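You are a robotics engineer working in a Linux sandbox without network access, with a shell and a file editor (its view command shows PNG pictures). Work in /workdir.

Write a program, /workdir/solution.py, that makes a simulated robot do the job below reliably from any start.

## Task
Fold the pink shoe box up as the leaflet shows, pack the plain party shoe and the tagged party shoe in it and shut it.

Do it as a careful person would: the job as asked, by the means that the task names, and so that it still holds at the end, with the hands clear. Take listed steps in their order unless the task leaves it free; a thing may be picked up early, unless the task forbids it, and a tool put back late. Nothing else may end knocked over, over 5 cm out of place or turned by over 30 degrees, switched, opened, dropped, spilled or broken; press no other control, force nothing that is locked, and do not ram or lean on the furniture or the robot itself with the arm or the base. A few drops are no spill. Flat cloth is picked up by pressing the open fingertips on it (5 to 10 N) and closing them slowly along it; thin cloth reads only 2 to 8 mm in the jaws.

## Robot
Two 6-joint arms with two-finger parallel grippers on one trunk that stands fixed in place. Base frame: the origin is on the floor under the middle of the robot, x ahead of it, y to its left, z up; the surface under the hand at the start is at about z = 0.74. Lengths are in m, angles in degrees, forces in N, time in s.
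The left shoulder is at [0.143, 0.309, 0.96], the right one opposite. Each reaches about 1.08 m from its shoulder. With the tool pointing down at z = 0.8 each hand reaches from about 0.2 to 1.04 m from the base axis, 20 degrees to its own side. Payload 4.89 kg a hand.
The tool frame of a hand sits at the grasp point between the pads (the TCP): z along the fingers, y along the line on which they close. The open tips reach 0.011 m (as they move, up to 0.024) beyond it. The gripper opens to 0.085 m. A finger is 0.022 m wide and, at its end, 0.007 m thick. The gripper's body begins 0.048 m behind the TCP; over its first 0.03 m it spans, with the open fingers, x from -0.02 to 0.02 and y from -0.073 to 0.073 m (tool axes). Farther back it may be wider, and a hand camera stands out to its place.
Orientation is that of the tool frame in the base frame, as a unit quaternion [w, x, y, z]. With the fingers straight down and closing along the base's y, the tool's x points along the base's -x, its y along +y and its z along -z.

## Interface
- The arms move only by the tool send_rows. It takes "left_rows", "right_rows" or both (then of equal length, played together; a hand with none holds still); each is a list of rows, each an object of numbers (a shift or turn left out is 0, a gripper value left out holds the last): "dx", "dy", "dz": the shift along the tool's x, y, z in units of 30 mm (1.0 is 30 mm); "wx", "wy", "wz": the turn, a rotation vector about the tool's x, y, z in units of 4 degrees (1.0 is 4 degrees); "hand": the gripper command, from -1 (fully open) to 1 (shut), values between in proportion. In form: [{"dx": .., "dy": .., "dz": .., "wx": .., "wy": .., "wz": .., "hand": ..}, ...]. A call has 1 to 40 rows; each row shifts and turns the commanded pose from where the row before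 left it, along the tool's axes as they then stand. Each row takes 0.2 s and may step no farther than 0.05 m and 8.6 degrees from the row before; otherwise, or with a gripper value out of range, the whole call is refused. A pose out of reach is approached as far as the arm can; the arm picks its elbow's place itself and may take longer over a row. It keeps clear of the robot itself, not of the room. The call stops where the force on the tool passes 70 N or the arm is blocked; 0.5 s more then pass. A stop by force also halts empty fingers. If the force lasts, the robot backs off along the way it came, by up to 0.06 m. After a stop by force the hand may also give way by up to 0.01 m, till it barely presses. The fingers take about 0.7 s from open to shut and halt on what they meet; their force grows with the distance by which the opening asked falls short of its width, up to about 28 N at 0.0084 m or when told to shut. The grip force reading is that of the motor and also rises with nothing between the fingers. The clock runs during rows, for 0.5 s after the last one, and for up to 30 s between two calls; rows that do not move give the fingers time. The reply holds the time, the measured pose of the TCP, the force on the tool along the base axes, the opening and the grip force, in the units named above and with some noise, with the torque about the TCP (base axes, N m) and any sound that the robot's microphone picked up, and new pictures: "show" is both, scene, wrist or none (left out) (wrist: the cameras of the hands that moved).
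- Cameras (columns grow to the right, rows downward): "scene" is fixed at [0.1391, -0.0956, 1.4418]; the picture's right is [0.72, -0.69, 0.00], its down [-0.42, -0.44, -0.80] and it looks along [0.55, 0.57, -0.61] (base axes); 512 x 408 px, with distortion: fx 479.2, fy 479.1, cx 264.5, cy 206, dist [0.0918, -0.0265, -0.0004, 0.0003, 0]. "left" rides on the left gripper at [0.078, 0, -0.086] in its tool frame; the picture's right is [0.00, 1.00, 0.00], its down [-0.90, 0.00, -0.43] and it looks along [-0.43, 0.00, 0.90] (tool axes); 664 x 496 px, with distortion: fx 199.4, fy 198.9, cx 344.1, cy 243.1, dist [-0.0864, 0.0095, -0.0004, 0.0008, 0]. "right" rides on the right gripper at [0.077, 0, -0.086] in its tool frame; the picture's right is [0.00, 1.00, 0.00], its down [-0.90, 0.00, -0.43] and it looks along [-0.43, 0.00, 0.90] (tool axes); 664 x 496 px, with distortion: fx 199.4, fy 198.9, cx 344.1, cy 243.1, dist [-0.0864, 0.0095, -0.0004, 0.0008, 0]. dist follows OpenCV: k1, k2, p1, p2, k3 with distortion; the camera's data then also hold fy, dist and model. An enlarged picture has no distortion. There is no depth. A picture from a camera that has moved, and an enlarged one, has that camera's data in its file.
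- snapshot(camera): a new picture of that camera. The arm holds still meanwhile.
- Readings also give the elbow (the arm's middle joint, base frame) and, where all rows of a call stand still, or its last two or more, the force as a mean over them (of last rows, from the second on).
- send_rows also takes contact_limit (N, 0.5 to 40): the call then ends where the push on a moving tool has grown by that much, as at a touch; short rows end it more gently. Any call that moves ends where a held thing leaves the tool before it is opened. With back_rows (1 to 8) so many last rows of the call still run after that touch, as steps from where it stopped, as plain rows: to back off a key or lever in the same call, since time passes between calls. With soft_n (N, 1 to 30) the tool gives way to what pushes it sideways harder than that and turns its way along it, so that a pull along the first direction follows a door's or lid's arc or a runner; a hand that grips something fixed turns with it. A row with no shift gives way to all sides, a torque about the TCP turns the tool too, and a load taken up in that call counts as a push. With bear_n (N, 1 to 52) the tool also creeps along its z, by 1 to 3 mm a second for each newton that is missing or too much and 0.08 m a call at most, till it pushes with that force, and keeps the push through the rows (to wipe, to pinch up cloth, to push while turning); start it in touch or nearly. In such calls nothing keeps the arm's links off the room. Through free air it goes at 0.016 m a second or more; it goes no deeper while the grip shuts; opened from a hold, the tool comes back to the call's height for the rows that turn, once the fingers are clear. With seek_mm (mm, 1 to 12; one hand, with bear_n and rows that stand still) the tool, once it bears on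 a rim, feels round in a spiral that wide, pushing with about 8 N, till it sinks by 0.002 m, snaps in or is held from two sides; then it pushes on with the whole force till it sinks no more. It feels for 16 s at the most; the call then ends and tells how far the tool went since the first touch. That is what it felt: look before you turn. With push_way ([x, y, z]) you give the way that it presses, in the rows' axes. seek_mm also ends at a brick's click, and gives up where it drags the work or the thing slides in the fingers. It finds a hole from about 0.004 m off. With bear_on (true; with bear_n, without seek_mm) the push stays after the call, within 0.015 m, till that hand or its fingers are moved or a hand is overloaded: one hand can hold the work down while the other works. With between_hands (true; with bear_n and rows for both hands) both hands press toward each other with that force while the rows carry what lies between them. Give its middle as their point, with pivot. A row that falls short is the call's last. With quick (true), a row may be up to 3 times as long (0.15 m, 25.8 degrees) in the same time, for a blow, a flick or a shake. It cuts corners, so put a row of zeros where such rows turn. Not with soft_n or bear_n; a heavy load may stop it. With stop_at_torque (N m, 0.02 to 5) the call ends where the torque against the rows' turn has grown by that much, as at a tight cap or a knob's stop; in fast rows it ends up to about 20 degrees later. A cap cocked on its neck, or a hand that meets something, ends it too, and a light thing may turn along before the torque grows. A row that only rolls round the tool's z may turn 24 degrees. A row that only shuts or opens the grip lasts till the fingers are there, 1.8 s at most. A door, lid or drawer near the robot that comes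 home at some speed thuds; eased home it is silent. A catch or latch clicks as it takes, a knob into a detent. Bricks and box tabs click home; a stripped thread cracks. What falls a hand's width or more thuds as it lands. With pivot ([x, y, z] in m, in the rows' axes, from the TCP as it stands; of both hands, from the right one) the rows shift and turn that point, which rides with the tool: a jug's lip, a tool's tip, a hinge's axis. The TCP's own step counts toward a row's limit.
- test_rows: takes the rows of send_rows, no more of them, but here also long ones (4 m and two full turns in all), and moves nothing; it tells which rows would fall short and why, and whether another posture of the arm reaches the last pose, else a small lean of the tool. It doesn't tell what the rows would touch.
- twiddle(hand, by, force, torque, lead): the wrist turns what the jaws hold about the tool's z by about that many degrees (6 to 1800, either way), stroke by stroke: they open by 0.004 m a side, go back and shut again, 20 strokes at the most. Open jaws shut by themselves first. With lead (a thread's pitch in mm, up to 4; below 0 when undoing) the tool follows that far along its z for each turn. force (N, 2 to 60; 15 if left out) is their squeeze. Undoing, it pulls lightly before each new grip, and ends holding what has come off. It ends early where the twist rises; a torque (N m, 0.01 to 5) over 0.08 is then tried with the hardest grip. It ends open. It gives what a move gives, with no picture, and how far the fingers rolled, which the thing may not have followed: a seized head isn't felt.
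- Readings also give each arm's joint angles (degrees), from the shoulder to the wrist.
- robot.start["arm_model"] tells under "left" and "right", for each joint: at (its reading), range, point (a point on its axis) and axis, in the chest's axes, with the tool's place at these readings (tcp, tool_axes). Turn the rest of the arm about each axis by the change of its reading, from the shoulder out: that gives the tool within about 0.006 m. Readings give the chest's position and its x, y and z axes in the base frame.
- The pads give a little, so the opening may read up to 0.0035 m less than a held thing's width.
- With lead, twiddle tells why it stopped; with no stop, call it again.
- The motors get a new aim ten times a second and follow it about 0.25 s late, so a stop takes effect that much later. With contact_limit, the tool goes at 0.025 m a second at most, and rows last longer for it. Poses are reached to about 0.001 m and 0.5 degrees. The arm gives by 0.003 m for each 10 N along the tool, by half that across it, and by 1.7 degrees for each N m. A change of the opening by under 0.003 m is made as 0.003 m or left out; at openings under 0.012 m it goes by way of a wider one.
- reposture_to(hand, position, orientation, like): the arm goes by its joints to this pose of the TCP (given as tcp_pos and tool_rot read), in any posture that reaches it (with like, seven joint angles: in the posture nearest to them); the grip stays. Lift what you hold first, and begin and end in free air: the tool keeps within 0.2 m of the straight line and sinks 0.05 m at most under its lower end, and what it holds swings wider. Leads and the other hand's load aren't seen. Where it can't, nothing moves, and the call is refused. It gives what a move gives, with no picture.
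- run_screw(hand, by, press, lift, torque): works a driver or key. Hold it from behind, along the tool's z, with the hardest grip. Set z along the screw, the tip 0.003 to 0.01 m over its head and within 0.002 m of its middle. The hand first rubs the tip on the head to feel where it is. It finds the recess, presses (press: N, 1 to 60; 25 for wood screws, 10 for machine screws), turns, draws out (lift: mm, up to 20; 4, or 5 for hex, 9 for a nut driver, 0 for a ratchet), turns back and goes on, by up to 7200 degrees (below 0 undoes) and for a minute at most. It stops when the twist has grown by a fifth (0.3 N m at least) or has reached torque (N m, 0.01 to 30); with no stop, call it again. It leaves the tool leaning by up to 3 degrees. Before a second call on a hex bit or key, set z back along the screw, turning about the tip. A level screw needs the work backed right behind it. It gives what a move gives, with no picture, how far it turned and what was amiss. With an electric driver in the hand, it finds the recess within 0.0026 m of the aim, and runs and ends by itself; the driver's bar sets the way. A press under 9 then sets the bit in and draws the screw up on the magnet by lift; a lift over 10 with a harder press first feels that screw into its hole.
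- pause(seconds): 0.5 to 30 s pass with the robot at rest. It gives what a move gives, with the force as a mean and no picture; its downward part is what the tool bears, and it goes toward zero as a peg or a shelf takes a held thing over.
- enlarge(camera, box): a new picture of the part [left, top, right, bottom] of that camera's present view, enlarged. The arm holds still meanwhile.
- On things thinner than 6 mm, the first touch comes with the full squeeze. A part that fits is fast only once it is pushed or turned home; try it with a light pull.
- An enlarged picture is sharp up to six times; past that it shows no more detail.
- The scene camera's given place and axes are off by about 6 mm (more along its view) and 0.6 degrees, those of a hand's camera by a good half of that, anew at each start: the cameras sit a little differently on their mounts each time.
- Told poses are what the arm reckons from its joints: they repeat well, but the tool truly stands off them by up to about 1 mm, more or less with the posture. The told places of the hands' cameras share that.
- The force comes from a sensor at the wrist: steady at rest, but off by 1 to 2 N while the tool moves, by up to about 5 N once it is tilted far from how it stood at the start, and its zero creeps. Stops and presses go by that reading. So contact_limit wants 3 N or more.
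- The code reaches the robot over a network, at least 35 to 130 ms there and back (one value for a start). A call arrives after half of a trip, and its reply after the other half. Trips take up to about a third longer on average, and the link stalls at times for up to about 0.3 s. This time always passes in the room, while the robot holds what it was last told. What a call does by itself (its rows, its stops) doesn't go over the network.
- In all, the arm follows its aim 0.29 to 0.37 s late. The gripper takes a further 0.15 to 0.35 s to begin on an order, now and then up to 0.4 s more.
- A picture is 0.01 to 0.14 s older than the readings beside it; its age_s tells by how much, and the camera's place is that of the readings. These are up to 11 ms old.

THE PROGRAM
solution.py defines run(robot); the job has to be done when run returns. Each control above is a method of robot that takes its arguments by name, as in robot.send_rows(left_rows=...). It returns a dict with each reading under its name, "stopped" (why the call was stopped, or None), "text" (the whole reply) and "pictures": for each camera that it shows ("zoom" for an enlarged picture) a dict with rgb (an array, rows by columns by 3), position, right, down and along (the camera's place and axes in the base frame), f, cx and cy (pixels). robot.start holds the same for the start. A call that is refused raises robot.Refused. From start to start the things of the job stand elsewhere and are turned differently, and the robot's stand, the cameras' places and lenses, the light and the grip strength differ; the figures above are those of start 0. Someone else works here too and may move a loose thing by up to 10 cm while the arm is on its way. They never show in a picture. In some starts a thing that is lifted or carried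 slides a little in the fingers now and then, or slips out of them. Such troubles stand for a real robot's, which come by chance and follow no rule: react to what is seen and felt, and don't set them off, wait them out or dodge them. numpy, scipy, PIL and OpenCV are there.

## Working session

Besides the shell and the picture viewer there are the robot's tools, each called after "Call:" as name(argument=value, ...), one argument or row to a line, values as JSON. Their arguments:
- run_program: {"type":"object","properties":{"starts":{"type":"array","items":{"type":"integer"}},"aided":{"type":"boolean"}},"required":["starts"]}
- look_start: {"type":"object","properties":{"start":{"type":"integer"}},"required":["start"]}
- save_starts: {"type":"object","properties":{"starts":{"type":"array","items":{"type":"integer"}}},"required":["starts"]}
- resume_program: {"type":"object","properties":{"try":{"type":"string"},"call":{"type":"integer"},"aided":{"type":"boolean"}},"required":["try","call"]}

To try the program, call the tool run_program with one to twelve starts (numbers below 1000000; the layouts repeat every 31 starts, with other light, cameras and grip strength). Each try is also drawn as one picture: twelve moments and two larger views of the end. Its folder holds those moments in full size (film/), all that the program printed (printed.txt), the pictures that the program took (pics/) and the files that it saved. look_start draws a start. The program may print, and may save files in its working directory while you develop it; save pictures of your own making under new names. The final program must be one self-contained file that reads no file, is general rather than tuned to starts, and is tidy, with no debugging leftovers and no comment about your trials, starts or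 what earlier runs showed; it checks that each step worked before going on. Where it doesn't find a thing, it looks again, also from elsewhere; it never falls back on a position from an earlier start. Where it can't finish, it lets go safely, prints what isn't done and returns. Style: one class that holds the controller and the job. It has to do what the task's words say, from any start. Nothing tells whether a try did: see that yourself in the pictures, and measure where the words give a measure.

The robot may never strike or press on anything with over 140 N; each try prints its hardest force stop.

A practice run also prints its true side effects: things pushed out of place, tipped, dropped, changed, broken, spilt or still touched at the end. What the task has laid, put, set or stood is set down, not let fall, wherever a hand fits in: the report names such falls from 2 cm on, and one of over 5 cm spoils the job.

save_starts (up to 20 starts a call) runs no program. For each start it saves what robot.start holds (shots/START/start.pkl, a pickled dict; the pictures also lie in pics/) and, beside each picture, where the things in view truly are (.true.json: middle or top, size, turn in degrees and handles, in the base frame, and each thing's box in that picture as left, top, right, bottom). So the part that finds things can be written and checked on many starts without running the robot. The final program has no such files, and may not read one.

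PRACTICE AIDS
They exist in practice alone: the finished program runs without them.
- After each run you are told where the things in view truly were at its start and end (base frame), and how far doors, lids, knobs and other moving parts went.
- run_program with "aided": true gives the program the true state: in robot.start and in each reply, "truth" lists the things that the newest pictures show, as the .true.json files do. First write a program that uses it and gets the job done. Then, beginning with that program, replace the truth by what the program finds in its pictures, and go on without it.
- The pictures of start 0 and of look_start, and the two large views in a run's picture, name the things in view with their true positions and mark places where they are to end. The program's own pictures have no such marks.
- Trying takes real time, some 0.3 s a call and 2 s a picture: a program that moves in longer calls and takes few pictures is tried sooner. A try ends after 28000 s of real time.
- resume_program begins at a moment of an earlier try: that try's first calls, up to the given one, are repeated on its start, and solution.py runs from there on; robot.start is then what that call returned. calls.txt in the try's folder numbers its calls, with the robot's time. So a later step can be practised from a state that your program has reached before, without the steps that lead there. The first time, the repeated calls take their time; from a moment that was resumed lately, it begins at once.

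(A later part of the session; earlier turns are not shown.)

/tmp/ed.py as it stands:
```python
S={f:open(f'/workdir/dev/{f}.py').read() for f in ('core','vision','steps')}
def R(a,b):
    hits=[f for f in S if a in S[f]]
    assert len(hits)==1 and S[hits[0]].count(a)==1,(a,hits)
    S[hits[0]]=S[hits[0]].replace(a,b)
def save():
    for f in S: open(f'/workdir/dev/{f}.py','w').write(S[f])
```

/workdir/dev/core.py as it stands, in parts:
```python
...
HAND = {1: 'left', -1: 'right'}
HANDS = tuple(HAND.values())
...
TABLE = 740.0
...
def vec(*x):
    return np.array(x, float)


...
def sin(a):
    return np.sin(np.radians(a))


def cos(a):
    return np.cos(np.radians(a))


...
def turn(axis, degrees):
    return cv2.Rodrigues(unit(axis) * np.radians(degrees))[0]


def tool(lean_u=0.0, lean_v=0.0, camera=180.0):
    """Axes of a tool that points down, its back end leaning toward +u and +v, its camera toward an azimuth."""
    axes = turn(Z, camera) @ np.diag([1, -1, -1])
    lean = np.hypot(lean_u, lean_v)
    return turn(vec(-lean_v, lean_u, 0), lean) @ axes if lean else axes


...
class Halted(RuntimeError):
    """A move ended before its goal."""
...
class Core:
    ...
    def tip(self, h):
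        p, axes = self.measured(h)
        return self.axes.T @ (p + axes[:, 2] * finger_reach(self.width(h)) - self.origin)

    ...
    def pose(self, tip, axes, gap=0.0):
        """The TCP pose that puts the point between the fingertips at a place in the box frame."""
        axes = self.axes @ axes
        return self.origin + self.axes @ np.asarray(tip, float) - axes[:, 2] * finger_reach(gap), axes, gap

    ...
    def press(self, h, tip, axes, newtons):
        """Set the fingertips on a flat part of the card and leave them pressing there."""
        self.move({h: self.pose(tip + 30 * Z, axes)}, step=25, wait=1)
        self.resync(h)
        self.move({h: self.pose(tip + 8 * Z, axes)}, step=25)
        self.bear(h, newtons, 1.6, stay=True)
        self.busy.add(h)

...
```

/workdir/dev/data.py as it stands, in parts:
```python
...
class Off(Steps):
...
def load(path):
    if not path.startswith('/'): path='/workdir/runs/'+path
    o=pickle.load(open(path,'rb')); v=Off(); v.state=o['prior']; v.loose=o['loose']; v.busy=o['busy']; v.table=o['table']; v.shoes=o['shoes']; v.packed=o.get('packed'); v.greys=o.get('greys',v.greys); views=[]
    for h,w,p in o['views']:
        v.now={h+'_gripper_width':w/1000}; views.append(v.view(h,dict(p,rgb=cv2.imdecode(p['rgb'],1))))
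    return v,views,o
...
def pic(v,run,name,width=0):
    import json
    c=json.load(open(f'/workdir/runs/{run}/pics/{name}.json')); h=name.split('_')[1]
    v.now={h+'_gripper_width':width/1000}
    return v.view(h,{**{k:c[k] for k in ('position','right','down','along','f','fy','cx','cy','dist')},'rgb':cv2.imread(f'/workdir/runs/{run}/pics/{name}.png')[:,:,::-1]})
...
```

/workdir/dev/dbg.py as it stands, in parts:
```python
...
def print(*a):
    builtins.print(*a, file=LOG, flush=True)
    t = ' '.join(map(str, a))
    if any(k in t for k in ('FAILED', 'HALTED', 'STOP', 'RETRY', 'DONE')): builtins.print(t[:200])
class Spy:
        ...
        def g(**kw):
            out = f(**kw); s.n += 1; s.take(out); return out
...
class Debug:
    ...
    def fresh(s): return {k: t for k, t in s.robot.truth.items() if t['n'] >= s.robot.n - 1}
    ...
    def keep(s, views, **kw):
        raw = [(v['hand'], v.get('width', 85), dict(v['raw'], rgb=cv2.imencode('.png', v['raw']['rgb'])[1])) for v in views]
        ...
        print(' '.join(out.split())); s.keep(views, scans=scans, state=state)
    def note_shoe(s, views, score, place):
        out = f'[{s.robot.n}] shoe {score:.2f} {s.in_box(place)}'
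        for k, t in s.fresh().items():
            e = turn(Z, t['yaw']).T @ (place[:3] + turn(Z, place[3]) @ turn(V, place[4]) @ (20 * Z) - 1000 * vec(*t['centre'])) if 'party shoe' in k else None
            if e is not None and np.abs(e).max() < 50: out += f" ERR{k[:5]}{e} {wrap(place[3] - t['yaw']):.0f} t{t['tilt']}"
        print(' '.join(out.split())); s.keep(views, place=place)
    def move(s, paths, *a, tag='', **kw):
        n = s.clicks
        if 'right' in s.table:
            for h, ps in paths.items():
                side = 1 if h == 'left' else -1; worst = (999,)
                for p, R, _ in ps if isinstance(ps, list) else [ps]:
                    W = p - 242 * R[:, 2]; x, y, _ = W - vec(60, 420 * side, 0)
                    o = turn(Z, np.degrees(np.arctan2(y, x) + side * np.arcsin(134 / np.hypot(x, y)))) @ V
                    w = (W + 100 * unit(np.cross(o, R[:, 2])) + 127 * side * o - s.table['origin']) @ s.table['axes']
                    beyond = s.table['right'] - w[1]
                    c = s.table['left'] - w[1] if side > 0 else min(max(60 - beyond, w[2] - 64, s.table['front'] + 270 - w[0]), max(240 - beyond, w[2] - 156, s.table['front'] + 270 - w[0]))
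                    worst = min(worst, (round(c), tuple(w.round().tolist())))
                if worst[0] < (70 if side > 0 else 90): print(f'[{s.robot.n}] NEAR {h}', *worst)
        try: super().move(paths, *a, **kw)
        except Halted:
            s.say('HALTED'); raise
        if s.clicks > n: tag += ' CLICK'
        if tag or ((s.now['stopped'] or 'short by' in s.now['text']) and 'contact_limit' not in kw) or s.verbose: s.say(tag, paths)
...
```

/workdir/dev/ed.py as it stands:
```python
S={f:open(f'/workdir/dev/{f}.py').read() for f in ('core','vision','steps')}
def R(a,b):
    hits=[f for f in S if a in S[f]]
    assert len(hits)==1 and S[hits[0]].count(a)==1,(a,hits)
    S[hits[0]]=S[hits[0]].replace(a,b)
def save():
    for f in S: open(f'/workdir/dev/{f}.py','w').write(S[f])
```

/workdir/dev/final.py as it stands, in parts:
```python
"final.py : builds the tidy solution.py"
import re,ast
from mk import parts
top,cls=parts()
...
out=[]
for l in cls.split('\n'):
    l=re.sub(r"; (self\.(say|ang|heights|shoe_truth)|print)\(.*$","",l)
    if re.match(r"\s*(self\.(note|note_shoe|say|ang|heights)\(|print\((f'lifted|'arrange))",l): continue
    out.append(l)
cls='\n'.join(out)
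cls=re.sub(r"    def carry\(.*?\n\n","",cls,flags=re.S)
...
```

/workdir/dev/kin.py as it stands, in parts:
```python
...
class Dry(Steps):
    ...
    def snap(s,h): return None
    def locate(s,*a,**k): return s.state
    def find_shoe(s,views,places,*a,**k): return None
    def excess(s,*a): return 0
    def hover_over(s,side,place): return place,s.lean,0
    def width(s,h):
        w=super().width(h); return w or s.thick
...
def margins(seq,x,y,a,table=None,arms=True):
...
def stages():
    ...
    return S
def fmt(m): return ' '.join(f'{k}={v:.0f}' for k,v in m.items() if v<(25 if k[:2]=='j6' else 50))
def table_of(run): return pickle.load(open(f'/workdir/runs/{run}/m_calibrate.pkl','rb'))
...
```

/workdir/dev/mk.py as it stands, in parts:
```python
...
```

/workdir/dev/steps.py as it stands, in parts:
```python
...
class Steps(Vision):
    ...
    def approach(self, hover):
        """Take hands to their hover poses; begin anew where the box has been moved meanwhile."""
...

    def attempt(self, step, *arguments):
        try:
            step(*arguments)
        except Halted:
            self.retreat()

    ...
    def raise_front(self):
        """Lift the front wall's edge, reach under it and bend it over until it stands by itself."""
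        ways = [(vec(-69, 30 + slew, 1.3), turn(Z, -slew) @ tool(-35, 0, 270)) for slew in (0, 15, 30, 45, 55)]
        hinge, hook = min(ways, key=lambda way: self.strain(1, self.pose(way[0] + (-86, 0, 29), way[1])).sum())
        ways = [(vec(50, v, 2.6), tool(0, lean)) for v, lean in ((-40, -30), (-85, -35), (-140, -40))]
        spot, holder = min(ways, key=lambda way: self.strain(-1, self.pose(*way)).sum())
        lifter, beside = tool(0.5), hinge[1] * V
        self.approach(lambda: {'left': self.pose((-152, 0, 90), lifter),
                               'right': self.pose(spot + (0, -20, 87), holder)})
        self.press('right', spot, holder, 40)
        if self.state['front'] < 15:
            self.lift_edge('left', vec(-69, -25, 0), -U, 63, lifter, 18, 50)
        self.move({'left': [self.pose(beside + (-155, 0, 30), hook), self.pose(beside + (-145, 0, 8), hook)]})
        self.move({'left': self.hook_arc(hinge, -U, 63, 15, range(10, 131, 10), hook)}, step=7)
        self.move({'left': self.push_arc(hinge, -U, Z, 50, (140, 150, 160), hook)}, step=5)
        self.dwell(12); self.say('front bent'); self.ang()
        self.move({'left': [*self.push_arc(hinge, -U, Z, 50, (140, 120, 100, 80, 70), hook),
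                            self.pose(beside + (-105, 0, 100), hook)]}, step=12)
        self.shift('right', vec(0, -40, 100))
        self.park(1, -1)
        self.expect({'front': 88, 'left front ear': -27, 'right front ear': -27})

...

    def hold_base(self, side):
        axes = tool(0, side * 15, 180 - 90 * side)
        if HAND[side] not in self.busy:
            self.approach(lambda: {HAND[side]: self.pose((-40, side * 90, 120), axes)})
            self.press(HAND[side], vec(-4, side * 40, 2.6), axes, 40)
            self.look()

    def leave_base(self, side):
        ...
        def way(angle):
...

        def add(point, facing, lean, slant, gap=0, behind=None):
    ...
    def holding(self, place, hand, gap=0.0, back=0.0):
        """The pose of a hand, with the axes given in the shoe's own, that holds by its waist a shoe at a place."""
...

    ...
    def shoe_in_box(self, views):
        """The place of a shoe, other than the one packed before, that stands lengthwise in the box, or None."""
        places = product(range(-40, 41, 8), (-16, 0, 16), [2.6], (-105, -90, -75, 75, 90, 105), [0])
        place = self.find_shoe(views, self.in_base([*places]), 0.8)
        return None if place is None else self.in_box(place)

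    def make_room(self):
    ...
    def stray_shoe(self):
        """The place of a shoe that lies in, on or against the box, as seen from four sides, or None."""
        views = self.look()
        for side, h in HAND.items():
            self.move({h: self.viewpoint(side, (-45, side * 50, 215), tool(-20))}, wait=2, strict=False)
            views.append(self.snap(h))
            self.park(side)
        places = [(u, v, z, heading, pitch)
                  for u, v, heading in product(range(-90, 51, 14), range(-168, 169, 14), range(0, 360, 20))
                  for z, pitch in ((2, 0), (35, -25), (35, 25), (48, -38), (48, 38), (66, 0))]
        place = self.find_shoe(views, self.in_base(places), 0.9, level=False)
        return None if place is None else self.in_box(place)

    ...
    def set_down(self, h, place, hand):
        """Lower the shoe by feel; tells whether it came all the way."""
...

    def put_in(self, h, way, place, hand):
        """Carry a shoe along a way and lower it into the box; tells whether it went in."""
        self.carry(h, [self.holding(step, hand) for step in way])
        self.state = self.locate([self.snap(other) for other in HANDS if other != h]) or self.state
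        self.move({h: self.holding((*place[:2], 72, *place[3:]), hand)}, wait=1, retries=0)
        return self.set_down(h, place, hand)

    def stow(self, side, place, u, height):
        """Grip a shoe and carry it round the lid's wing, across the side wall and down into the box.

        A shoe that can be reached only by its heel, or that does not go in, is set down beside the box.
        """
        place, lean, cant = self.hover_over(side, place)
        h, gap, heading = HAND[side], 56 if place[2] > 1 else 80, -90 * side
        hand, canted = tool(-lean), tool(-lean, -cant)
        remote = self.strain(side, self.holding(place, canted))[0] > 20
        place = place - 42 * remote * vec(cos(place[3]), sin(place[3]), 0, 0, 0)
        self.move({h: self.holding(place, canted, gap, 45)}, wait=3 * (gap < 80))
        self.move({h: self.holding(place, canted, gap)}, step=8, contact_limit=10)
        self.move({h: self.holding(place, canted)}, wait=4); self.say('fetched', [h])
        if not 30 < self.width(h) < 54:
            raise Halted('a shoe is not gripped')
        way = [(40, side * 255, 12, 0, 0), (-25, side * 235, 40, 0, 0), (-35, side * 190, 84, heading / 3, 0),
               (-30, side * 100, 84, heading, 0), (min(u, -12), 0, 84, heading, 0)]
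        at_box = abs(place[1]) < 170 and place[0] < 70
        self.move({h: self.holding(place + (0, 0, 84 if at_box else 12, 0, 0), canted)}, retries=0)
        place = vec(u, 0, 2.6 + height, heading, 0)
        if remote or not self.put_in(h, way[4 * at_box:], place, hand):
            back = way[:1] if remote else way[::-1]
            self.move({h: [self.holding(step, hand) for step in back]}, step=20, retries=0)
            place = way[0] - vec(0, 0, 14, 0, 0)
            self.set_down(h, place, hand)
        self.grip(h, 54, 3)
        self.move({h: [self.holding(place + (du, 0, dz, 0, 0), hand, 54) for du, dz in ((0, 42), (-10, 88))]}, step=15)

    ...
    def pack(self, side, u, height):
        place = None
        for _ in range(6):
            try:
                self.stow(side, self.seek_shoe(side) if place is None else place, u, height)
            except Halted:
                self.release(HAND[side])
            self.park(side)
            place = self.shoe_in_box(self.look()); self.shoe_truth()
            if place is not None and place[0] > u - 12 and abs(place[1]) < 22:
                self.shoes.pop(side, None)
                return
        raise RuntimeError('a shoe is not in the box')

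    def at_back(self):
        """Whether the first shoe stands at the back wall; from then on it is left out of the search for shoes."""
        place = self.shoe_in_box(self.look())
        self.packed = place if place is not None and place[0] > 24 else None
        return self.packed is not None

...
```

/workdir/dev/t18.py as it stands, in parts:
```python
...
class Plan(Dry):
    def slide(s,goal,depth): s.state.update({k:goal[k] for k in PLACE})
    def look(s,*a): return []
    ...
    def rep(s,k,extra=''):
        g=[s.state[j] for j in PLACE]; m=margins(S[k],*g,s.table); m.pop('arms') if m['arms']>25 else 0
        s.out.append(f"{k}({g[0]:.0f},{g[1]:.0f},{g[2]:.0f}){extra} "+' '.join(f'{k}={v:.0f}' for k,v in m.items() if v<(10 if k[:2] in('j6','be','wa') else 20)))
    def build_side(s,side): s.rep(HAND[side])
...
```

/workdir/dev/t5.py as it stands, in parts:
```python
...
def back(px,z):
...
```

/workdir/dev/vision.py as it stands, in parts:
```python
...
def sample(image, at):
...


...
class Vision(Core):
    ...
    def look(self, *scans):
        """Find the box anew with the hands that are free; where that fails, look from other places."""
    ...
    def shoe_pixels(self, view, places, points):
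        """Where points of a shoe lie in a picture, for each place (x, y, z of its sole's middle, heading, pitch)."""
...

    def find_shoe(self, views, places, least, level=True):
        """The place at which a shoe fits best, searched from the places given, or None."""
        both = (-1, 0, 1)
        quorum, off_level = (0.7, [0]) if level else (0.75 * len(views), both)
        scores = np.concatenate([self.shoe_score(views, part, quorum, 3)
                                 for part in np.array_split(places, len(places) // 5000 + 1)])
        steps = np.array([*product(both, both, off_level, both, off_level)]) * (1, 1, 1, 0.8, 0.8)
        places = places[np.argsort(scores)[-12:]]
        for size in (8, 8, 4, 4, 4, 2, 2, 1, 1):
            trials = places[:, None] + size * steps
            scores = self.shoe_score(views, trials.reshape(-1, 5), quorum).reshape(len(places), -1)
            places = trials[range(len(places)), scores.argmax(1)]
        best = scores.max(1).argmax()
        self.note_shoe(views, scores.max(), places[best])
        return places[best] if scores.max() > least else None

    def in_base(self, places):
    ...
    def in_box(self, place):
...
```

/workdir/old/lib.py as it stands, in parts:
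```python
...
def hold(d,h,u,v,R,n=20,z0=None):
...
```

```bash
cd /workdir/dev; cat > e.py <<'EOF'
from ed import *
R('''    def find_shoe(self, views, places, least, level=True):
        """The place at which a shoe fits best, searched from the places given, or None."""
        both = (-1, 0, 1)
        quorum, off_level = (0.7, [0]) if level else (0.75 * len(views), both)
        scores''','''    def fit_shoe(self, views, places, quorum, askew):
        """The best score and its place, searched from the places given; only a shoe askew may rise and pitch."""
        both = (-1, 0, 1)
        off_level = both if askew else [0]
        scores''')
R('''        best = scores.max(1).argmax()
        self.note_shoe(views, scores.max(), places[best])
        return places[best] if scores.max() > least else None
''','''        return scores.max(), places[scores.max(1).argmax()]

    def find_shoe(self, views, places, least):
        """The place at which a shoe fits best, or None; one that stands on its sole is preferred."""
        raised = places[:, 2] > TABLE + 5
        quorum = 0.75 * len(views) if raised.any() else 0.7
        fits = {askew: self.fit_shoe(views, places[raised == askew], quorum, askew) for askew in set(raised)}
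        score, place = fits[max(fits, key=lambda askew: fits[askew][0] - 0.2 * askew)]
        self.note_shoe(views, score, place)
        return place if score > least else None

    def slip(self, h, place):
        """How far toward its toe a shoe in the hand lies from a place, told by where its dark heel ends."""
        view, line = self.snap(h), np.array([*product(range(-140, 30), (-5, 0, 5), [33])])
        maps = sample(view['maps'], self.shoe_pixels(view, self.in_base([place]), line))
        light, ground, plain = maps.reshape(-1, 3, 3).mean(1).T
        paper, heel = light - plain, np.where(light > 1, light + 0.5 * ground, 9)
        steps = {x - 64: paper[x + 2:x + 32].mean() - heel[x - 14:x - 2].mean() for x in range(14, 138)}
        best = max(steps, key=steps.get); self.note_slip(h, view, place, best, steps[best])
        return best if steps[best] > 0.5 else 0
''')
R('''        """The place of a shoe, other than the one packed before, that stands lengthwise in the box, or None."""
        places = product(range(-40, 41, 8), (-16, 0, 16), [2.6], (-105, -90, -75, 75, 90, 105), [0])
        place = self.find_shoe(views, self.in_base([*places]), 0.8)
        return None if place is None else self.in_box(place)
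''','''        """The place of a shoe, other than the one packed before, that is in the box or on a side wall, or None."""
        level, leaning = product((-16, 0, 16), [2.6], [0]), product((-60, -45, -30, 30, 45, 60), [35], (-25, 25))
        places = [(u, v, z, heading, pitch) for v, z, pitch in (*level, *leaning)
                  for u, heading in product(range(-40, 41, 8), (-105, -90, -75, 75, 90, 105))]
        place = self.find_shoe(views, self.in_base(places), 0.8)
        return None if place is None else self.in_box(place)

    def seated(self, place, least):
        """Whether a shoe stands lengthwise on the floor of the box, at least so far toward its back."""
        return place is not None and place[0] > least and (np.abs(np.abs(place[1:]) - (0, 2.6, 90, 0)) < (22, 3, 20, 9)).all()
''')
R("self.in_base(places), 0.9, level=False)","self.in_base(places), 0.9)")
R('''            if place is not None and place[0] > u - 12 and abs(place[1]) < 22:
                self.shoes.pop(side, None)
                return
''','''            if self.seated(place, u - 12):
                self.shoes.pop(side, None)
                return
            if place is not None:
                place = self.stray_shoe()
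''')
R("self.packed = place if place is not None and place[0] > 24 else None","self.packed = place if self.seated(place, 24) else None")
R('''        self.state = self.locate([self.snap(other) for other in HANDS if other != h]) or self.state
        self.move({h: self.holding((*place[:2], 72, *place[3:]), hand)}, wait=1, retries=0)
        return self.set_down(h, place, hand)
''','''        slip = self.slip(h, way[-1])
        if abs(slip) > 8:
            place[1] -= slip * sin(place[3])
        self.state = self.locate([self.snap(other) for other in HANDS if other != h]) or self.state
        self.move({h: self.holding((*place[:2], 72, *place[3:]), hand)}, wait=1, retries=0)
        return self.set_down(h, place, hand)
''')
R('''        if not 30 < self.width(h) < 54:
            raise Halted('a shoe is not gripped')
''','''        if not 30 < self.width(h) < 54 or (place[2] < 1 and abs(self.slip(h, place) - 42 * remote) > 25):
            raise Halted('a shoe is not gripped by its waist')
''')
R('''    def hold_base(self, side):
        axes = tool(0, side * 15, 180 - 90 * side)
        if HAND[side] not in self.busy:
            self.approach(lambda: {HAND[side]: self.pose((-40, side * 90, 120), axes)})
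            self.press(HAND[side], vec(-4, side * 40, 2.6), axes, 40)
            self.look()
''','''    def hold_base(self, side):
        if HAND[side] not in self.busy:
            self.hold(HAND[side], vec(-4, side * 40, 2.6), tool(0, side * 15, 180 - 90 * side), (-36, side * 50, 117))
''')
R('''    def attempt(self, step''','''    def hold(self, h, spot, axes, above):
        """Come from above a spot of the card, press on it, and check that the box lies where it was seen."""
        self.approach(lambda: {h: self.pose(spot + above, axes)})
        self.press(h, spot, axes, 40)
        self.look()
        if np.linalg.norm(self.tip(h) - spot) > 20:
            raise Halted('the box has been moved')

    def attempt(self, step''')
R('''        self.approach(lambda: {'left': self.pose((-152, 0, 90), lifter),
                               'right': self.pose(spot + (0, -20, 87), holder)})
        self.press('right', spot, holder, 40)
''','''        self.hold('right', spot, holder, (0, -20, 87))
        self.move({'left': self.pose((-152, 0, 90), lifter)})
''')
save()
s=open('dbg.py').read()
s=s.replace("    def move(s, paths,","""    def note_slip(s, h, view, place, best, score):
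        pl = s.in_base([place])[0]; out = f'[{s.robot.n}] slip {best} {score:.2f}'
        for k, t in s.fresh().items():
            e = turn(Z, pl[3]).T @ (1000 * vec(*t['centre']) - pl[:3]) if 'party shoe' in k else None
            if e is not None and np.abs(e).max() < 70 and abs(e[1]) < 30: out += f" TRUE{e} t{t['tilt']}"
        print(out); s.keep([view], place=pl, slip=best)
    def move(s, paths,""")
open('dbg.py','w').write(s)
s=open('data.py').read()
s=s.replace("    def note_shoe(","    def note_slip(s,h,view,place,best,score): s.score=score\n    def note_shoe(")
open('data.py','w').write(s)
s=open('final.py').read()
s=s.replace("(say|ang|heights|shoe_truth)","(say|ang|heights|shoe_truth|note_slip)")
open('final.py','w').write(s)
s=open('kin.py').read()
s=s.replace("    def excess(s,*a): return 0","    def excess(s,*a): return 0\n    def slip(s,*a): return 0\n    def look(s,*a): return []")
open('kin.py','w').write(s)
EOF
python3 e.py; cat > t25.py <<'EOF'
from data import *
for f,pl in (('091_start17/s_002.pkl',(255,-207.5,-1.5,-21.4,0)),('090_start17/s_002.pkl',(-32.8,-1.4,84,87.1,0))):
    v,views,o=load(f); v.snap=lambda h:views[1]; print(v.slip('right',vec(*pl)),v.score)
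v=Off(); M=pickle.load(open('/workdir/runs/085_start17/m_x.pkl','rb')); v.__dict__.update(M)
for l,r in ((294,295),(302,303),(310,311),(319,320),(327,328),(337,338)):
    views=[pic(v,'085_start17',f'{l}_left',0),pic(v,'085_start17',f'{r}_right',54)]
    v.state=v.locate(views) or v.state
    p=v.shoe_in_box(views); print(l,p,v.seated(p,-41))
bad=0;n=0
for f in sorted(glob.glob('/workdir/runs/07[3-9]*/s_*.pkl')+glob.glob('/workdir/runs/08*/s_*.pkl')):
    o=pickle.load(open(f,'rb'))
    if abs(o['place'][2]-742.6)>.01: continue
    v,views,o=load(f); old=v.in_box(o['place']); p=v.shoe_in_box(views); n+=1
    if not v.seated(p,-41) and v.score>.5: print(f[14:],old,p,v.score)
print(n)
EOF
python3 t25.py; cat ../runs/086_start20/log.txt | cut -c1-200; ls ../shots | head -3
```

```text
49 1.0776727
52 1.306282
294 [-39.   49.8  43.   99.4 -27.4] False
302 [-35.2  45.3  39.  104.4 -25. ] False
310 [-10.7  58.8  23.   95.6 -38.6] False
319 [ -6.9  55.7  24.   89.2 -36.2] False
327 [-14.5  54.6  22.  100.2 -36.2] False
337 [-39.3  29.3  37.  102.8 -26.6] False
078_start33/s_056.pkl [ -13.   -42.2    2.6 -104.2    0. ] [-28.3 -53.7  44.   93.   29.8] 1.3045052
58
[17] look 1586/1628 min0.87 d[1.3 2.9] ERR[0.5 1.1] 0.2
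[17] shoe 1.39 [334.4 153.8 0. -25.6 0. ] ERRplain[-0.2 3.5 0. ] -4 t0
[17] shoe 1.59 [ 97.2 -301.2 0. -17.6 0. ] ERRtagge[ 2.2 -0.2 0. ] 4 t0
=== calibrate [17] t=34
[18] HALTED |l [-66 66 150] F[ 1 -0 0] w0.0 |r [ 39 -95 146] F[0 0 1] w0.0 ## left hand out of reach, approached as far as the arm can: row 9 (row 9: the arm would meet the robot's body; short by 0.00
[27] look 472/478 min0.97 d[ 0.1 -0.3] ERR[0.7 0.8] 0.3 F=3
[27] RETRY the front wall does not stand
[28] HALTED |l [-65 67 150] F[ 1 -1 0] w0.0 |r [ 39 -94 146] F[ 0 -0 1] w0.0 ## left hand out of reach, approached as far as the arm can: row 9 (row 9: the arm would meet the robot's body; short by 0.
[37] look 451/460 min0.96 d[0. 0.3] ERR[0.7 1. ] 0.3 F=3
[37] RETRY the front wall does not stand
[38] HALTED |l [-67 65 150] F[ 1 -0 0] w0.0 |r [ 38 -94 146] F[0 0 0] w0.0 ## left hand out of reach, approached as far as the arm can: row 9 (row 9: the arm would meet the robot's body; short by 0.00
[47] look 475/483 min0.97 d[-0.1 -0.1] ERR[0.6 1. ] 0.3 F=3
[47] RETRY the front wall does not stand
FAILED the front wall does not stand
=== failed [47] t=80
0
1
10
```

View /workdir/runs/086_start20/film.png

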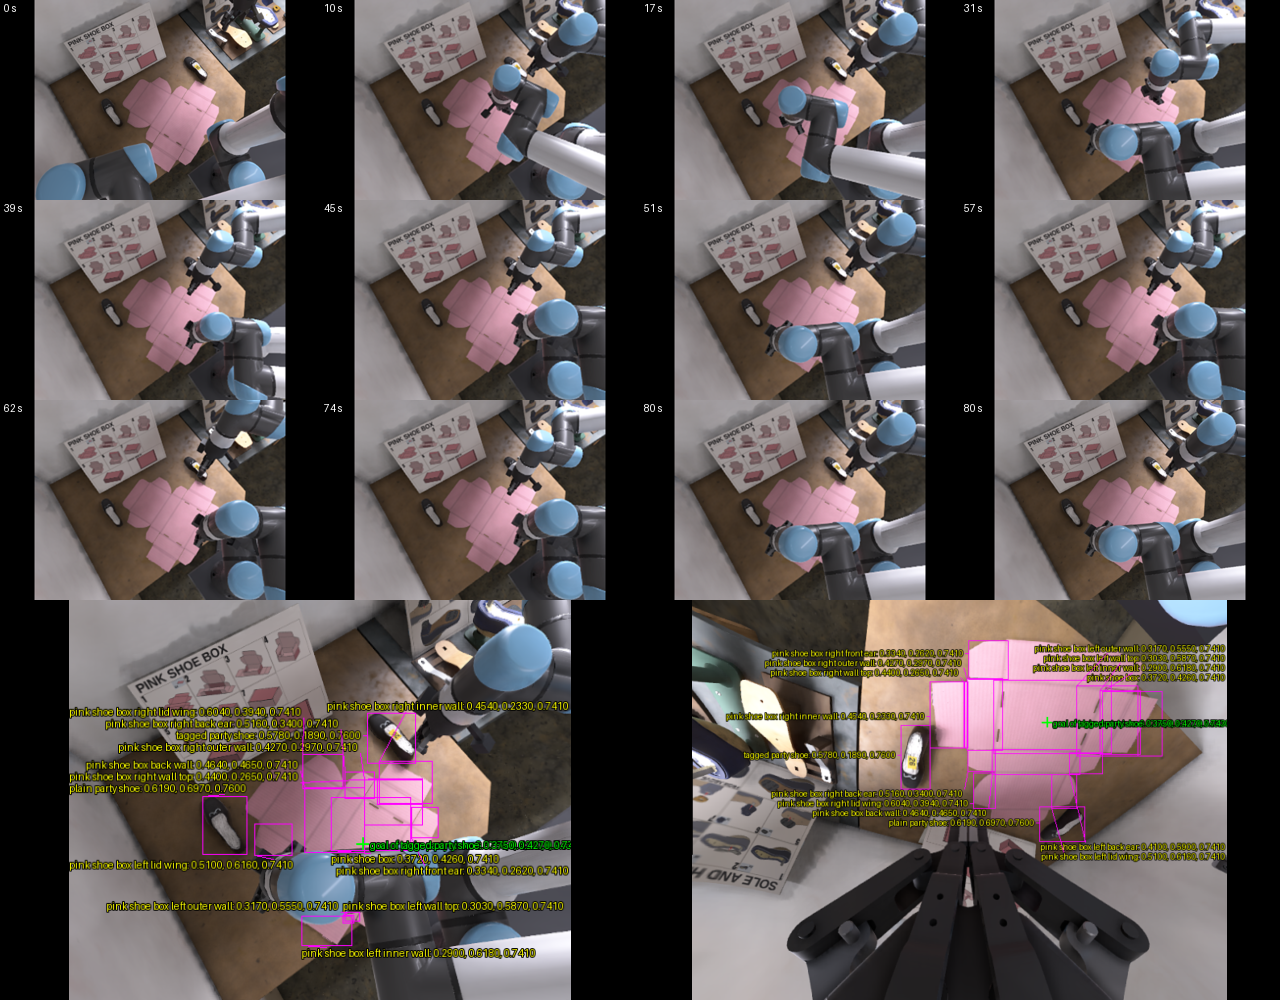

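```bash
cd /workdir/dev; cat > t27.py <<'EOF'
from kin import *
Dry.look=lambda s,*a:[]
S=stages(); M=table_of('086_start20'); T=M['table']; print({k:v for k,v in T.items() if k!='axes'}, M['shoes'])
flat=np.array([(323,72),(323,-72),(240,150),(240,-150),(66,241),(66,-241),(-66,241),(-66,-241)])
for k,ext in dict(front=flat,pinch=flat,back=flat,right=flat[4:],left=flat[4::2],plain0=flat[4:]*.5,tag0=flat[4:]*.5,spread=flat[4:]*.5,shut=flat[4:]*.5).items():
    res=[]
    for x,y,a in product(range(350,620,20),range(170,600,30),range(-60,61,10)):
        p=ext@turn(Z,a)[:2,:2].T+(x,y)
        if p[:,0].max()>724: continue
        m=margins((S[k][0][::2],S[k][1][::2]),x,y,a,T,arms=False)
        res.append((min(m['farL'],m['farR'],m['nearL'],m['nearR'],3*m['j6L'],3*m['j6R'],m['wall'],m['bench']+20),x,y,a,m))
    res.sort(key=lambda r:-r[0]); print(k)
    seen=set()
    for r in res:
        if r[3] in seen: continue
        seen.add(r[3]); print('  ',round(r[0]),r[1:4],fmt(r[4]))
        if len(seen)>3: break
EOF
time python3 t27.py
```

```text
{'angle': np.float64(0.738046813491632), 'front': np.float64(-148.0), 'back': np.float64(532.0), 'left': np.float64(464.0), 'right': np.float64(-376.0), 'origin': array([372.1, 427.2, 740. ])} {1: array([618.6, 700.4, 740. ,  -2.4,   0. ]), -1: array([580.2, 188.9, 740. ,   5.6,   0. ])}
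front
   48 (470, 410, -60) farR=48
   24 (450, 470, -50) nearL=31 farR=24
   5 (430, 500, -40) nearL=5 farR=24
   -12 (390, 560, -30) nearL=-12 farR=-4
pinch
   119 (450, 170, -50) 
   89 (410, 170, -60) 
   86 (430, 170, -40) 
   71 (470, 170, 60) 
back
   4 (430, 350, -50) nearL=7 j6L=2 j6R=4 bench=-16
   -1 (410, 230, -40) nearL=10 j6L=22 j6R=18 bench=-21
   -3 (390, 200, -30) nearL=8 nearR=46 bench=-23
   -6 (470, 290, -60) j6L=4 j6R=-2 bench=-21
right
   89 (410, 200, -50) 
   77 (430, 170, -60) 
   77 (470, 440, -20) 
   76 (430, 470, -10) 
left
   99 (610, 260, 0) 
   97 (530, 260, -30) 
   95 (590, 260, -10) 
   93 (570, 260, -20) 
plain0
   197 (610, 170, -20) 
   180 (610, 170, -10) 
   173 (550, 170, -30) 
   155 (610, 170, 0) 
tag0
   152 (430, 230, -60) 
   135 (450, 230, -50) 
   117 (450, 230, -40) 
   102 (470, 260, -30) 
spread
   200 (610, 200, -20) 
   197 (570, 170, -30) 
   172 (510, 170, -40) 
   171 (610, 170, -10) 
shut
   66 (590, 260, -40) j6L=24 bench=46
   51 (530, 200, -50) j6L=17 bench=31
   47 (610, 290, -30) farR=47
   31 (530, 170, -60) j6L=10 farR=34 j6R=21 bench=24
real	0m11.043s
user	0m11.171s
sys	0m0.036s
```

```bash
cd /workdir; python3 dev/mk.py 086_start20 calibrate <<'EOF'
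import builtins
sh = d.shoulders[1]; builtins.print(sh)
for bearing in (-25, 10, 50):
    for name, lu, lv, z in (('v', 0.5, 0, 0), ('v', 0.5, 0, 100), ('v', -20, 0, 275), ('in20', -20, 0, 0), ('in35', -35, 0, 10), ('in35', -35, 0, 100), ('l35', 0, 35, 10), ('r35', 0, -35, 10), ('in50', -50, 0, 190), ('in70', -70, 0, 110)):
        axes = turn(Z, bearing) @ tool(lu, lv); way = turn(Z, bearing) @ U
        def pose(r):
            W = vec(sh[0], sh[1], 0) + r * way; p = W + 242 * axes[:, 2]; p[2] = 740 + z - 24 * axes[2, 2]
            return p, axes, 0
        rows, heads = d.rows({'left': [pose(r) for r in range(400, 149, -10)]}, 400, 40)
        t = robot.test_rows(left_rows=rows['left'])['text']
        m = re.search(r'rows? (\d+)', t)
        builtins.print(bearing, name, z, 400 - 10 * heads[int(m.group(1)) - 1] if m else None, t[:110].replace('\n', ' ') if bearing == 10 else '')
EOF
cd dev; python3 t18.py 2>&1 | cut -c1-260 > /tmp/plan_old.txt; tail -3 /tmp/plan_old.txt
```

```text
    ~~~~~~^^^^^^^^^^^^^^^^
  File "<string>", line 1069, in stow
Halted: a shoe is not gripped by its waist
```

Call:
resume_program(
  try="086_start20",
  call=17,
)

```text
start 20: the program ran to its end; ended at 39 s after 30 calls; force stops 0; side effects: none; picture: runs/092_start20/film.png
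truly, at the start (base frame, m): pink shoe box middle [0.372, 0.426, 0.741], turned -67.0 degrees; plain party shoe middle [0.619, 0.697, 0.76], turned 2.0 degrees; pink shoe box inside top [0.375, 0.427, 0.743], turned -67.0 degrees; tagged party shoe middle [0.578, 0.189, 0.76], turned 2.0 degrees; steel shank middle [0.665, -0.027, 0.779], turned 180.0 degrees; leather sole middle [0.625, -0.105, 0.782], turned 180.0 degrees; sole rest middle [0.625, -0.08, 0.77], turned -180.0 degrees; pink shoe box right inner wall middle [0.454, 0.233, 0.741], turned to 0.0 degrees (shut 90.0, open 0.0); unsoled court shoe middle [0.625, -0.229, 0.83], turned -180.0 degrees; pink shoe box left inner wall middle [0.29, 0.618, 0.741], turned to 0.0 degrees (shut 90.0, open 0.0); pink shoe box right wall top middle [0.44, 0.265, 0.741], turned to 0.0 degrees (shut 90.0, open 0.0); pink shoe box left wall top middle [0.303, 0.587, 0.741], turned to 0.0 degrees (shut 90.0, open 0.0); pink shoe box left back ear middle [0.41, 0.59, 0.741], turned to 0.0 degrees (shut 90.0, open 0.0); pink shoe box right outer wall middle [0.427, 0.297, 0.741], turned to 0.0 degrees (shut 90.0, open 0.0); pink shoe box left outer wall middle [0.317, 0.555, 0.741], turned to 0.0 degrees (shut 90.0, open 0.0); pink shoe box right back ear middle [0.516, 0.34, 0.741], turned to 0.0 degrees (shut 90.0, open 0.0)
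truly, at the end (base frame, m): pink shoe box middle [0.372, 0.426, 0.741], turned -67.0 degrees; plain party shoe middle [0.619, 0.697, 0.76], turned 2.0 degrees; pink shoe box inside top [0.375, 0.427, 0.743], turned -67.0 degrees; tagged party shoe middle [0.578, 0.189, 0.76], turned 2.0 degrees; pink shoe box right wall top middle [0.44, 0.265, 0.741], turned to 0.0 degrees (shut 90.0, open 0.0); pink shoe box right outer wall middle [0.427, 0.297, 0.741], turned to 0.0 degrees (shut 90.0, open 0.0); pink shoe box right inner wall middle [0.454, 0.233, 0.741], turned to 0.0 degrees (shut 90.0, open 0.0); pink shoe box left back ear middle [0.41, 0.59, 0.741], turned to 0.0 degrees (shut 90.0, open 0.0); pink shoe box left inner wall middle [0.29, 0.618, 0.741], turned to 0.0 degrees (shut 90.0, open 0.0); pink shoe box right back ear middle [0.516, 0.34, 0.741], turned to 0.0 degrees (shut 90.0, open 0.0); pink shoe box left wall top middle [0.303, 0.587, 0.741], turned to 0.0 degrees (shut 90.0, open 0.0); pink shoe box right front ear middle [0.334, 0.262, 0.741], turned to -0.0 degrees (shut 90.0, open 0.0); pink shoe box left outer wall middle [0.317, 0.555, 0.741], turned to 0.0 degrees (shut 90.0, open 0.0); pink shoe box left lid wing middle [0.51, 0.616, 0.741], turned to 0.0 degrees (shut 90.0, open 0.0); pink shoe box back wall middle [0.464, 0.465, 0.741], turned to -0.0 degrees (shut 90.0, open 0.0); pink shoe box right lid wing middle [0.604, 0.394, 0.741], turned to 0.0 degrees (shut 90.0, open 0.0)
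truly, parts that move: pink shoe box right inner wall turns from 90 (shut) to 0 (open) degrees: 0 at the start, 0 to 0 on the way, 0 at the end; pink shoe box left inner wall turns from 90 (shut) to 0 (open) degrees: 0 at the start, 0 to 0 on the way, 0 at the end; pink shoe box right wall top turns from 90 (shut) to 0 (open) degrees: 0 at the start, 0 to 0 on the way, 0 at the end; pink shoe box left wall top turns from 90 (shut) to 0 (open) degrees: 0 at the start, 0 to 0 on the way, 0 at the end; pink shoe box left back ear turns from 90 (shut) to 0 (open) degrees: 0 at the start, 0 to 0 on the way, 0 at the end; pink shoe box right outer wall turns from 90 (shut) to 0 (open) degrees: 0 at the start, 0 to 0 on the way, 0 at the end; pink shoe box left outer wall turns from 90 (shut) to 0 (open) degrees: 0 at the start, 0 to 0 on the way, 0 at the end; pink shoe box right back ear turns from 90 (shut) to 0 (open) degrees: 0 at the start, 0 to 0 on the way, 0 at the end
[ 60.2 420.1 959.9]
-25 v 0 400 
-25 v 100 400 
-25 v 275 400 
-25 in20 0 400 
-25 in35 10 400 
-25 in35 100 400 
-25 l35 10 400 
-25 r35 10 400 
-25 in50 190 400 
-25 in70 110 400 
10 v 0 270 left hand would fall short: row 14, 15, 16, 17, 18, 19, 20, 21, 22, 23, 24, 25, 26 (row 14: the arm would meet
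10 v 100 200 left hand would fall short: row 21, 22, 23, 24, 25, 26 (row 21: the arm would meet the robot's body; short by 
10 v 275 170 left hand would fall short: row 24, 25, 26 (row 24: the arm would meet the robot's body; short by 0.01 m and 0
10 in20 0 270 left hand would fall short: row 14, 15, 16, 17, 18, 19, 20, 21, 22, 23, 24, 25, 26 (row 14: the arm would meet
10 in35 10 260 left hand would fall short: row 15, 16, 17, 18, 19, 20, 21, 22, 23, 24, 25, 26 (row 15: the arm would meet the
10 in35 100 260 left hand would fall short: row 15, 16, 17, 18, 19, 20, 21, 22, 23, 24, 25, 26 (row 15: the arm would meet the
10 l35 10 270 left hand would fall short: row 15, 16, 17, 18, 19, 20, 21, 22, 23, 24, 25, 26, 27 (row 15: the arm would meet
10 r35 10 270 left hand would fall short: row 15, 16, 17, 18, 19, 20, 21, 22, 23, 24, 25, 26, 27 (row 15: the arm would meet
10 in50 190 240 left hand would fall short: row 17, 18, 19, 20, 21, 22, 23, 24, 25, 26 (row 17: the arm would meet the robot's
10 in70 110 260 left hand would fall short: row 16, 17, 18, 19, 20, 21, 22, 23, 24, 25, 26, 27 (row 16: the arm would meet the
50 v 0 270 
50 v 100 230 
50 v 275 240 
50 in20 0 270 
50 in35 10 250 
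50 in35 100 260 
50 l35 10 270 
50 r35 10 270 
50 in50 190 240 
50 in70 110 250
```

```bash
cd /workdir/dev; cat > e.py <<'EOF'
from ed import *
R('''        place = place - 42 * remote * vec(cos(place[3]), sin(place[3]), 0, 0, 0)
''','''        seen, place = place, place - 42 * remote * vec(cos(place[3]), sin(place[3]), 0, 0, 0)
''')
R("(place[2] < 1 and abs(self.slip(h, place) - 42 * remote) > 25)","(seen[2] < 1 and abs(self.slip(h, seen)) > 25)")
save()
s=open('t18.py').read()
s=s.replace('''s.out.append(f"{k}({g[0]:.0f},{g[1]:.0f},{g[2]:.0f})''','''dep=((s.origin-s.table['origin'])@s.table['axes'])[0]-s.table['front']
        s.out.append(f"{k[:2]}({g[0]:.0f},{g[1]:.0f},{g[2]:.0f};{dep:.0f})''')
s=s.replace("def slide(s,goal,depth): s.state","def slide(s,goal,depth=0): s.state")
open('t18.py','w').write(s)
EOF
python3 e.py; python3 t18.py 2>&1 | cut -c1-260 > /tmp/plan_old.txt; cat /tmp/plan_old.txt
```

```text
0 fr(548,477,2;176) | ba(494,447,-17;122) farR=14 bench=-19| ri(596,444,-17;223) links=14| le(566,324,0;192) | lshoe0/0 | rshoe20/0 | sh(617,252,-24;242) links=7
1 fr(676,-88,-19;168) | ba(655,-40,-45;119) | ri(667,-28,-46;119) | le(619,-76,-22;120) | lshoe45/0 | rshoe0/0 | sh(643,-52,-22;119) 
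2 fr(627,-86,-39;180) | ba(627,-8,-47;125) | ri(636,-14,-37;135) | le(585,-44,-22;121) wall=2| lshoe35/10 wall=10| rshoe0/0 | sh(597,-32,-22;121) 
3 fr(615,0,-71;160) | ba(615,18,-44;147) | ri(651,-12,-42;194) bench=5| le(591,-21,-22;158) | lshoe0/0 | rshoe0/0 | sh(597,-24,-24;164) 
4 fr(564,-63,-32;168) | ba(615,9,-44;153) | ri(618,9,-35;155) | le(579,-33,-22;157) wall=5| lshoe15/0 | rshoe0/0 | sh(597,-21,-24;161) 
5 fr(692,69,-65;164) | ba(632,27,-42;152) | ri(632,27,-42;152) bench=2| le(590,-21,-22;156) | lshoe40/0 | rshoe0/0 | sh(599,-24,-23;165) 
6 fr(693,46,-59;180) | ba(630,22,-41;153) | ri(630,22,-41;153) bench=-3| le(591,-20,-22;155) | lshoe15/0 | rshoe0/0 | sh(603,-17,-23;161) 
7 fr(691,-4,-54;164) | ba(640,8,-43;120) | ri(640,8,-43;120) | le(610,-22,-22;120) | lshoe40/0 | rshoe0/0 | sh(613,-19,-22;120) 
8 fr(700,-57,-28;160) | ba(667,-33,-45;120) | ri(667,-33,-45;120) | le(625,-75,-22;119) | lshoe25/5 wall=3| rshoe0/0 | sh(640,-60,-22;119) 
9 fr(674,-139,-59;152) | ba(674,-91,-45;118) | ri(683,-82,-44;118) | le(647,-118,-21;118) wall=-0| lshoe45/0 farL=19| rshoe0/0 | sh(647,-118,-21;118) nearR=18
10 fr(658,-12,-35;148) | ba(631,-0,-45;120) | ri(646,6,-46;127) | le(595,-36,-22;120) | lshoe15/5 | rshoe0/0 | sh(619,-12,-22;120) 
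11 fr(534,-46,-26;140) | ba(576,14,-44;127) | ri(612,14,-34;153) | le(579,-34,-22;163) wall=3| lshoe0/5 | rshoe0/0 | sh(600,-19,-23;168) 
12 fr(663,11,-66;140) | ba(633,8,-44;121) | ri(645,8,-47;130) | le(597,-25,-22;120) | lshoe40/0 | rshoe0/0 | sh(606,-16,-22;119) 
13 fr(663,-38,-59;172) | ba(633,4,-45;121) | ri(648,4,-46;132) | le(597,-32,-22;121) | lshoe40/0 | rshoe0/0 | sh(597,-32,-22;121) 
14 fr(704,85,-53;164) | ba(632,31,-43;153) | ri(632,31,-43;153) bench=6| le(590,-20,-22;160) | lshoe30/0 | rshoe0/0 | sh(599,-20,-23;166) 
15 fr(628,34,-30;144) | ba(649,61,-23;140) | ri(715,37,-16;204) | le(613,4,-23;154) | lshoe25/0 | rshoe0/0 | sh(601,-20,-23;162) 
17 fr(709,10,-51;172) | ba(637,10,-44;121) | ri(637,10,-44;121) | le(607,-20,-22;121) | lshoe40/0 | rshoe0/0 | sh(604,-23,-22;121) 
19 fr(709,10,-51;172) | ba(637,10,-44;121) | ri(637,10,-44;121) | le(607,-20,-22;121) | lshoe40/0 | rshoe0/0 | sh(604,-23,-22;121) 
20 fr(372,427,23;148) nearL=-193 links=13| ba(348,271,20;122) nearL=-186 arms=11 links=-34| ri(345,268,10;119) nearL=-156 bench=10 arms=-91 links=-136| le(420,271,-5;194) nearL=-89| lshoe0/0 | rshoe5/0 | sh(474,184,-43;247) nearL=-34 arms=-60 links=-105
```

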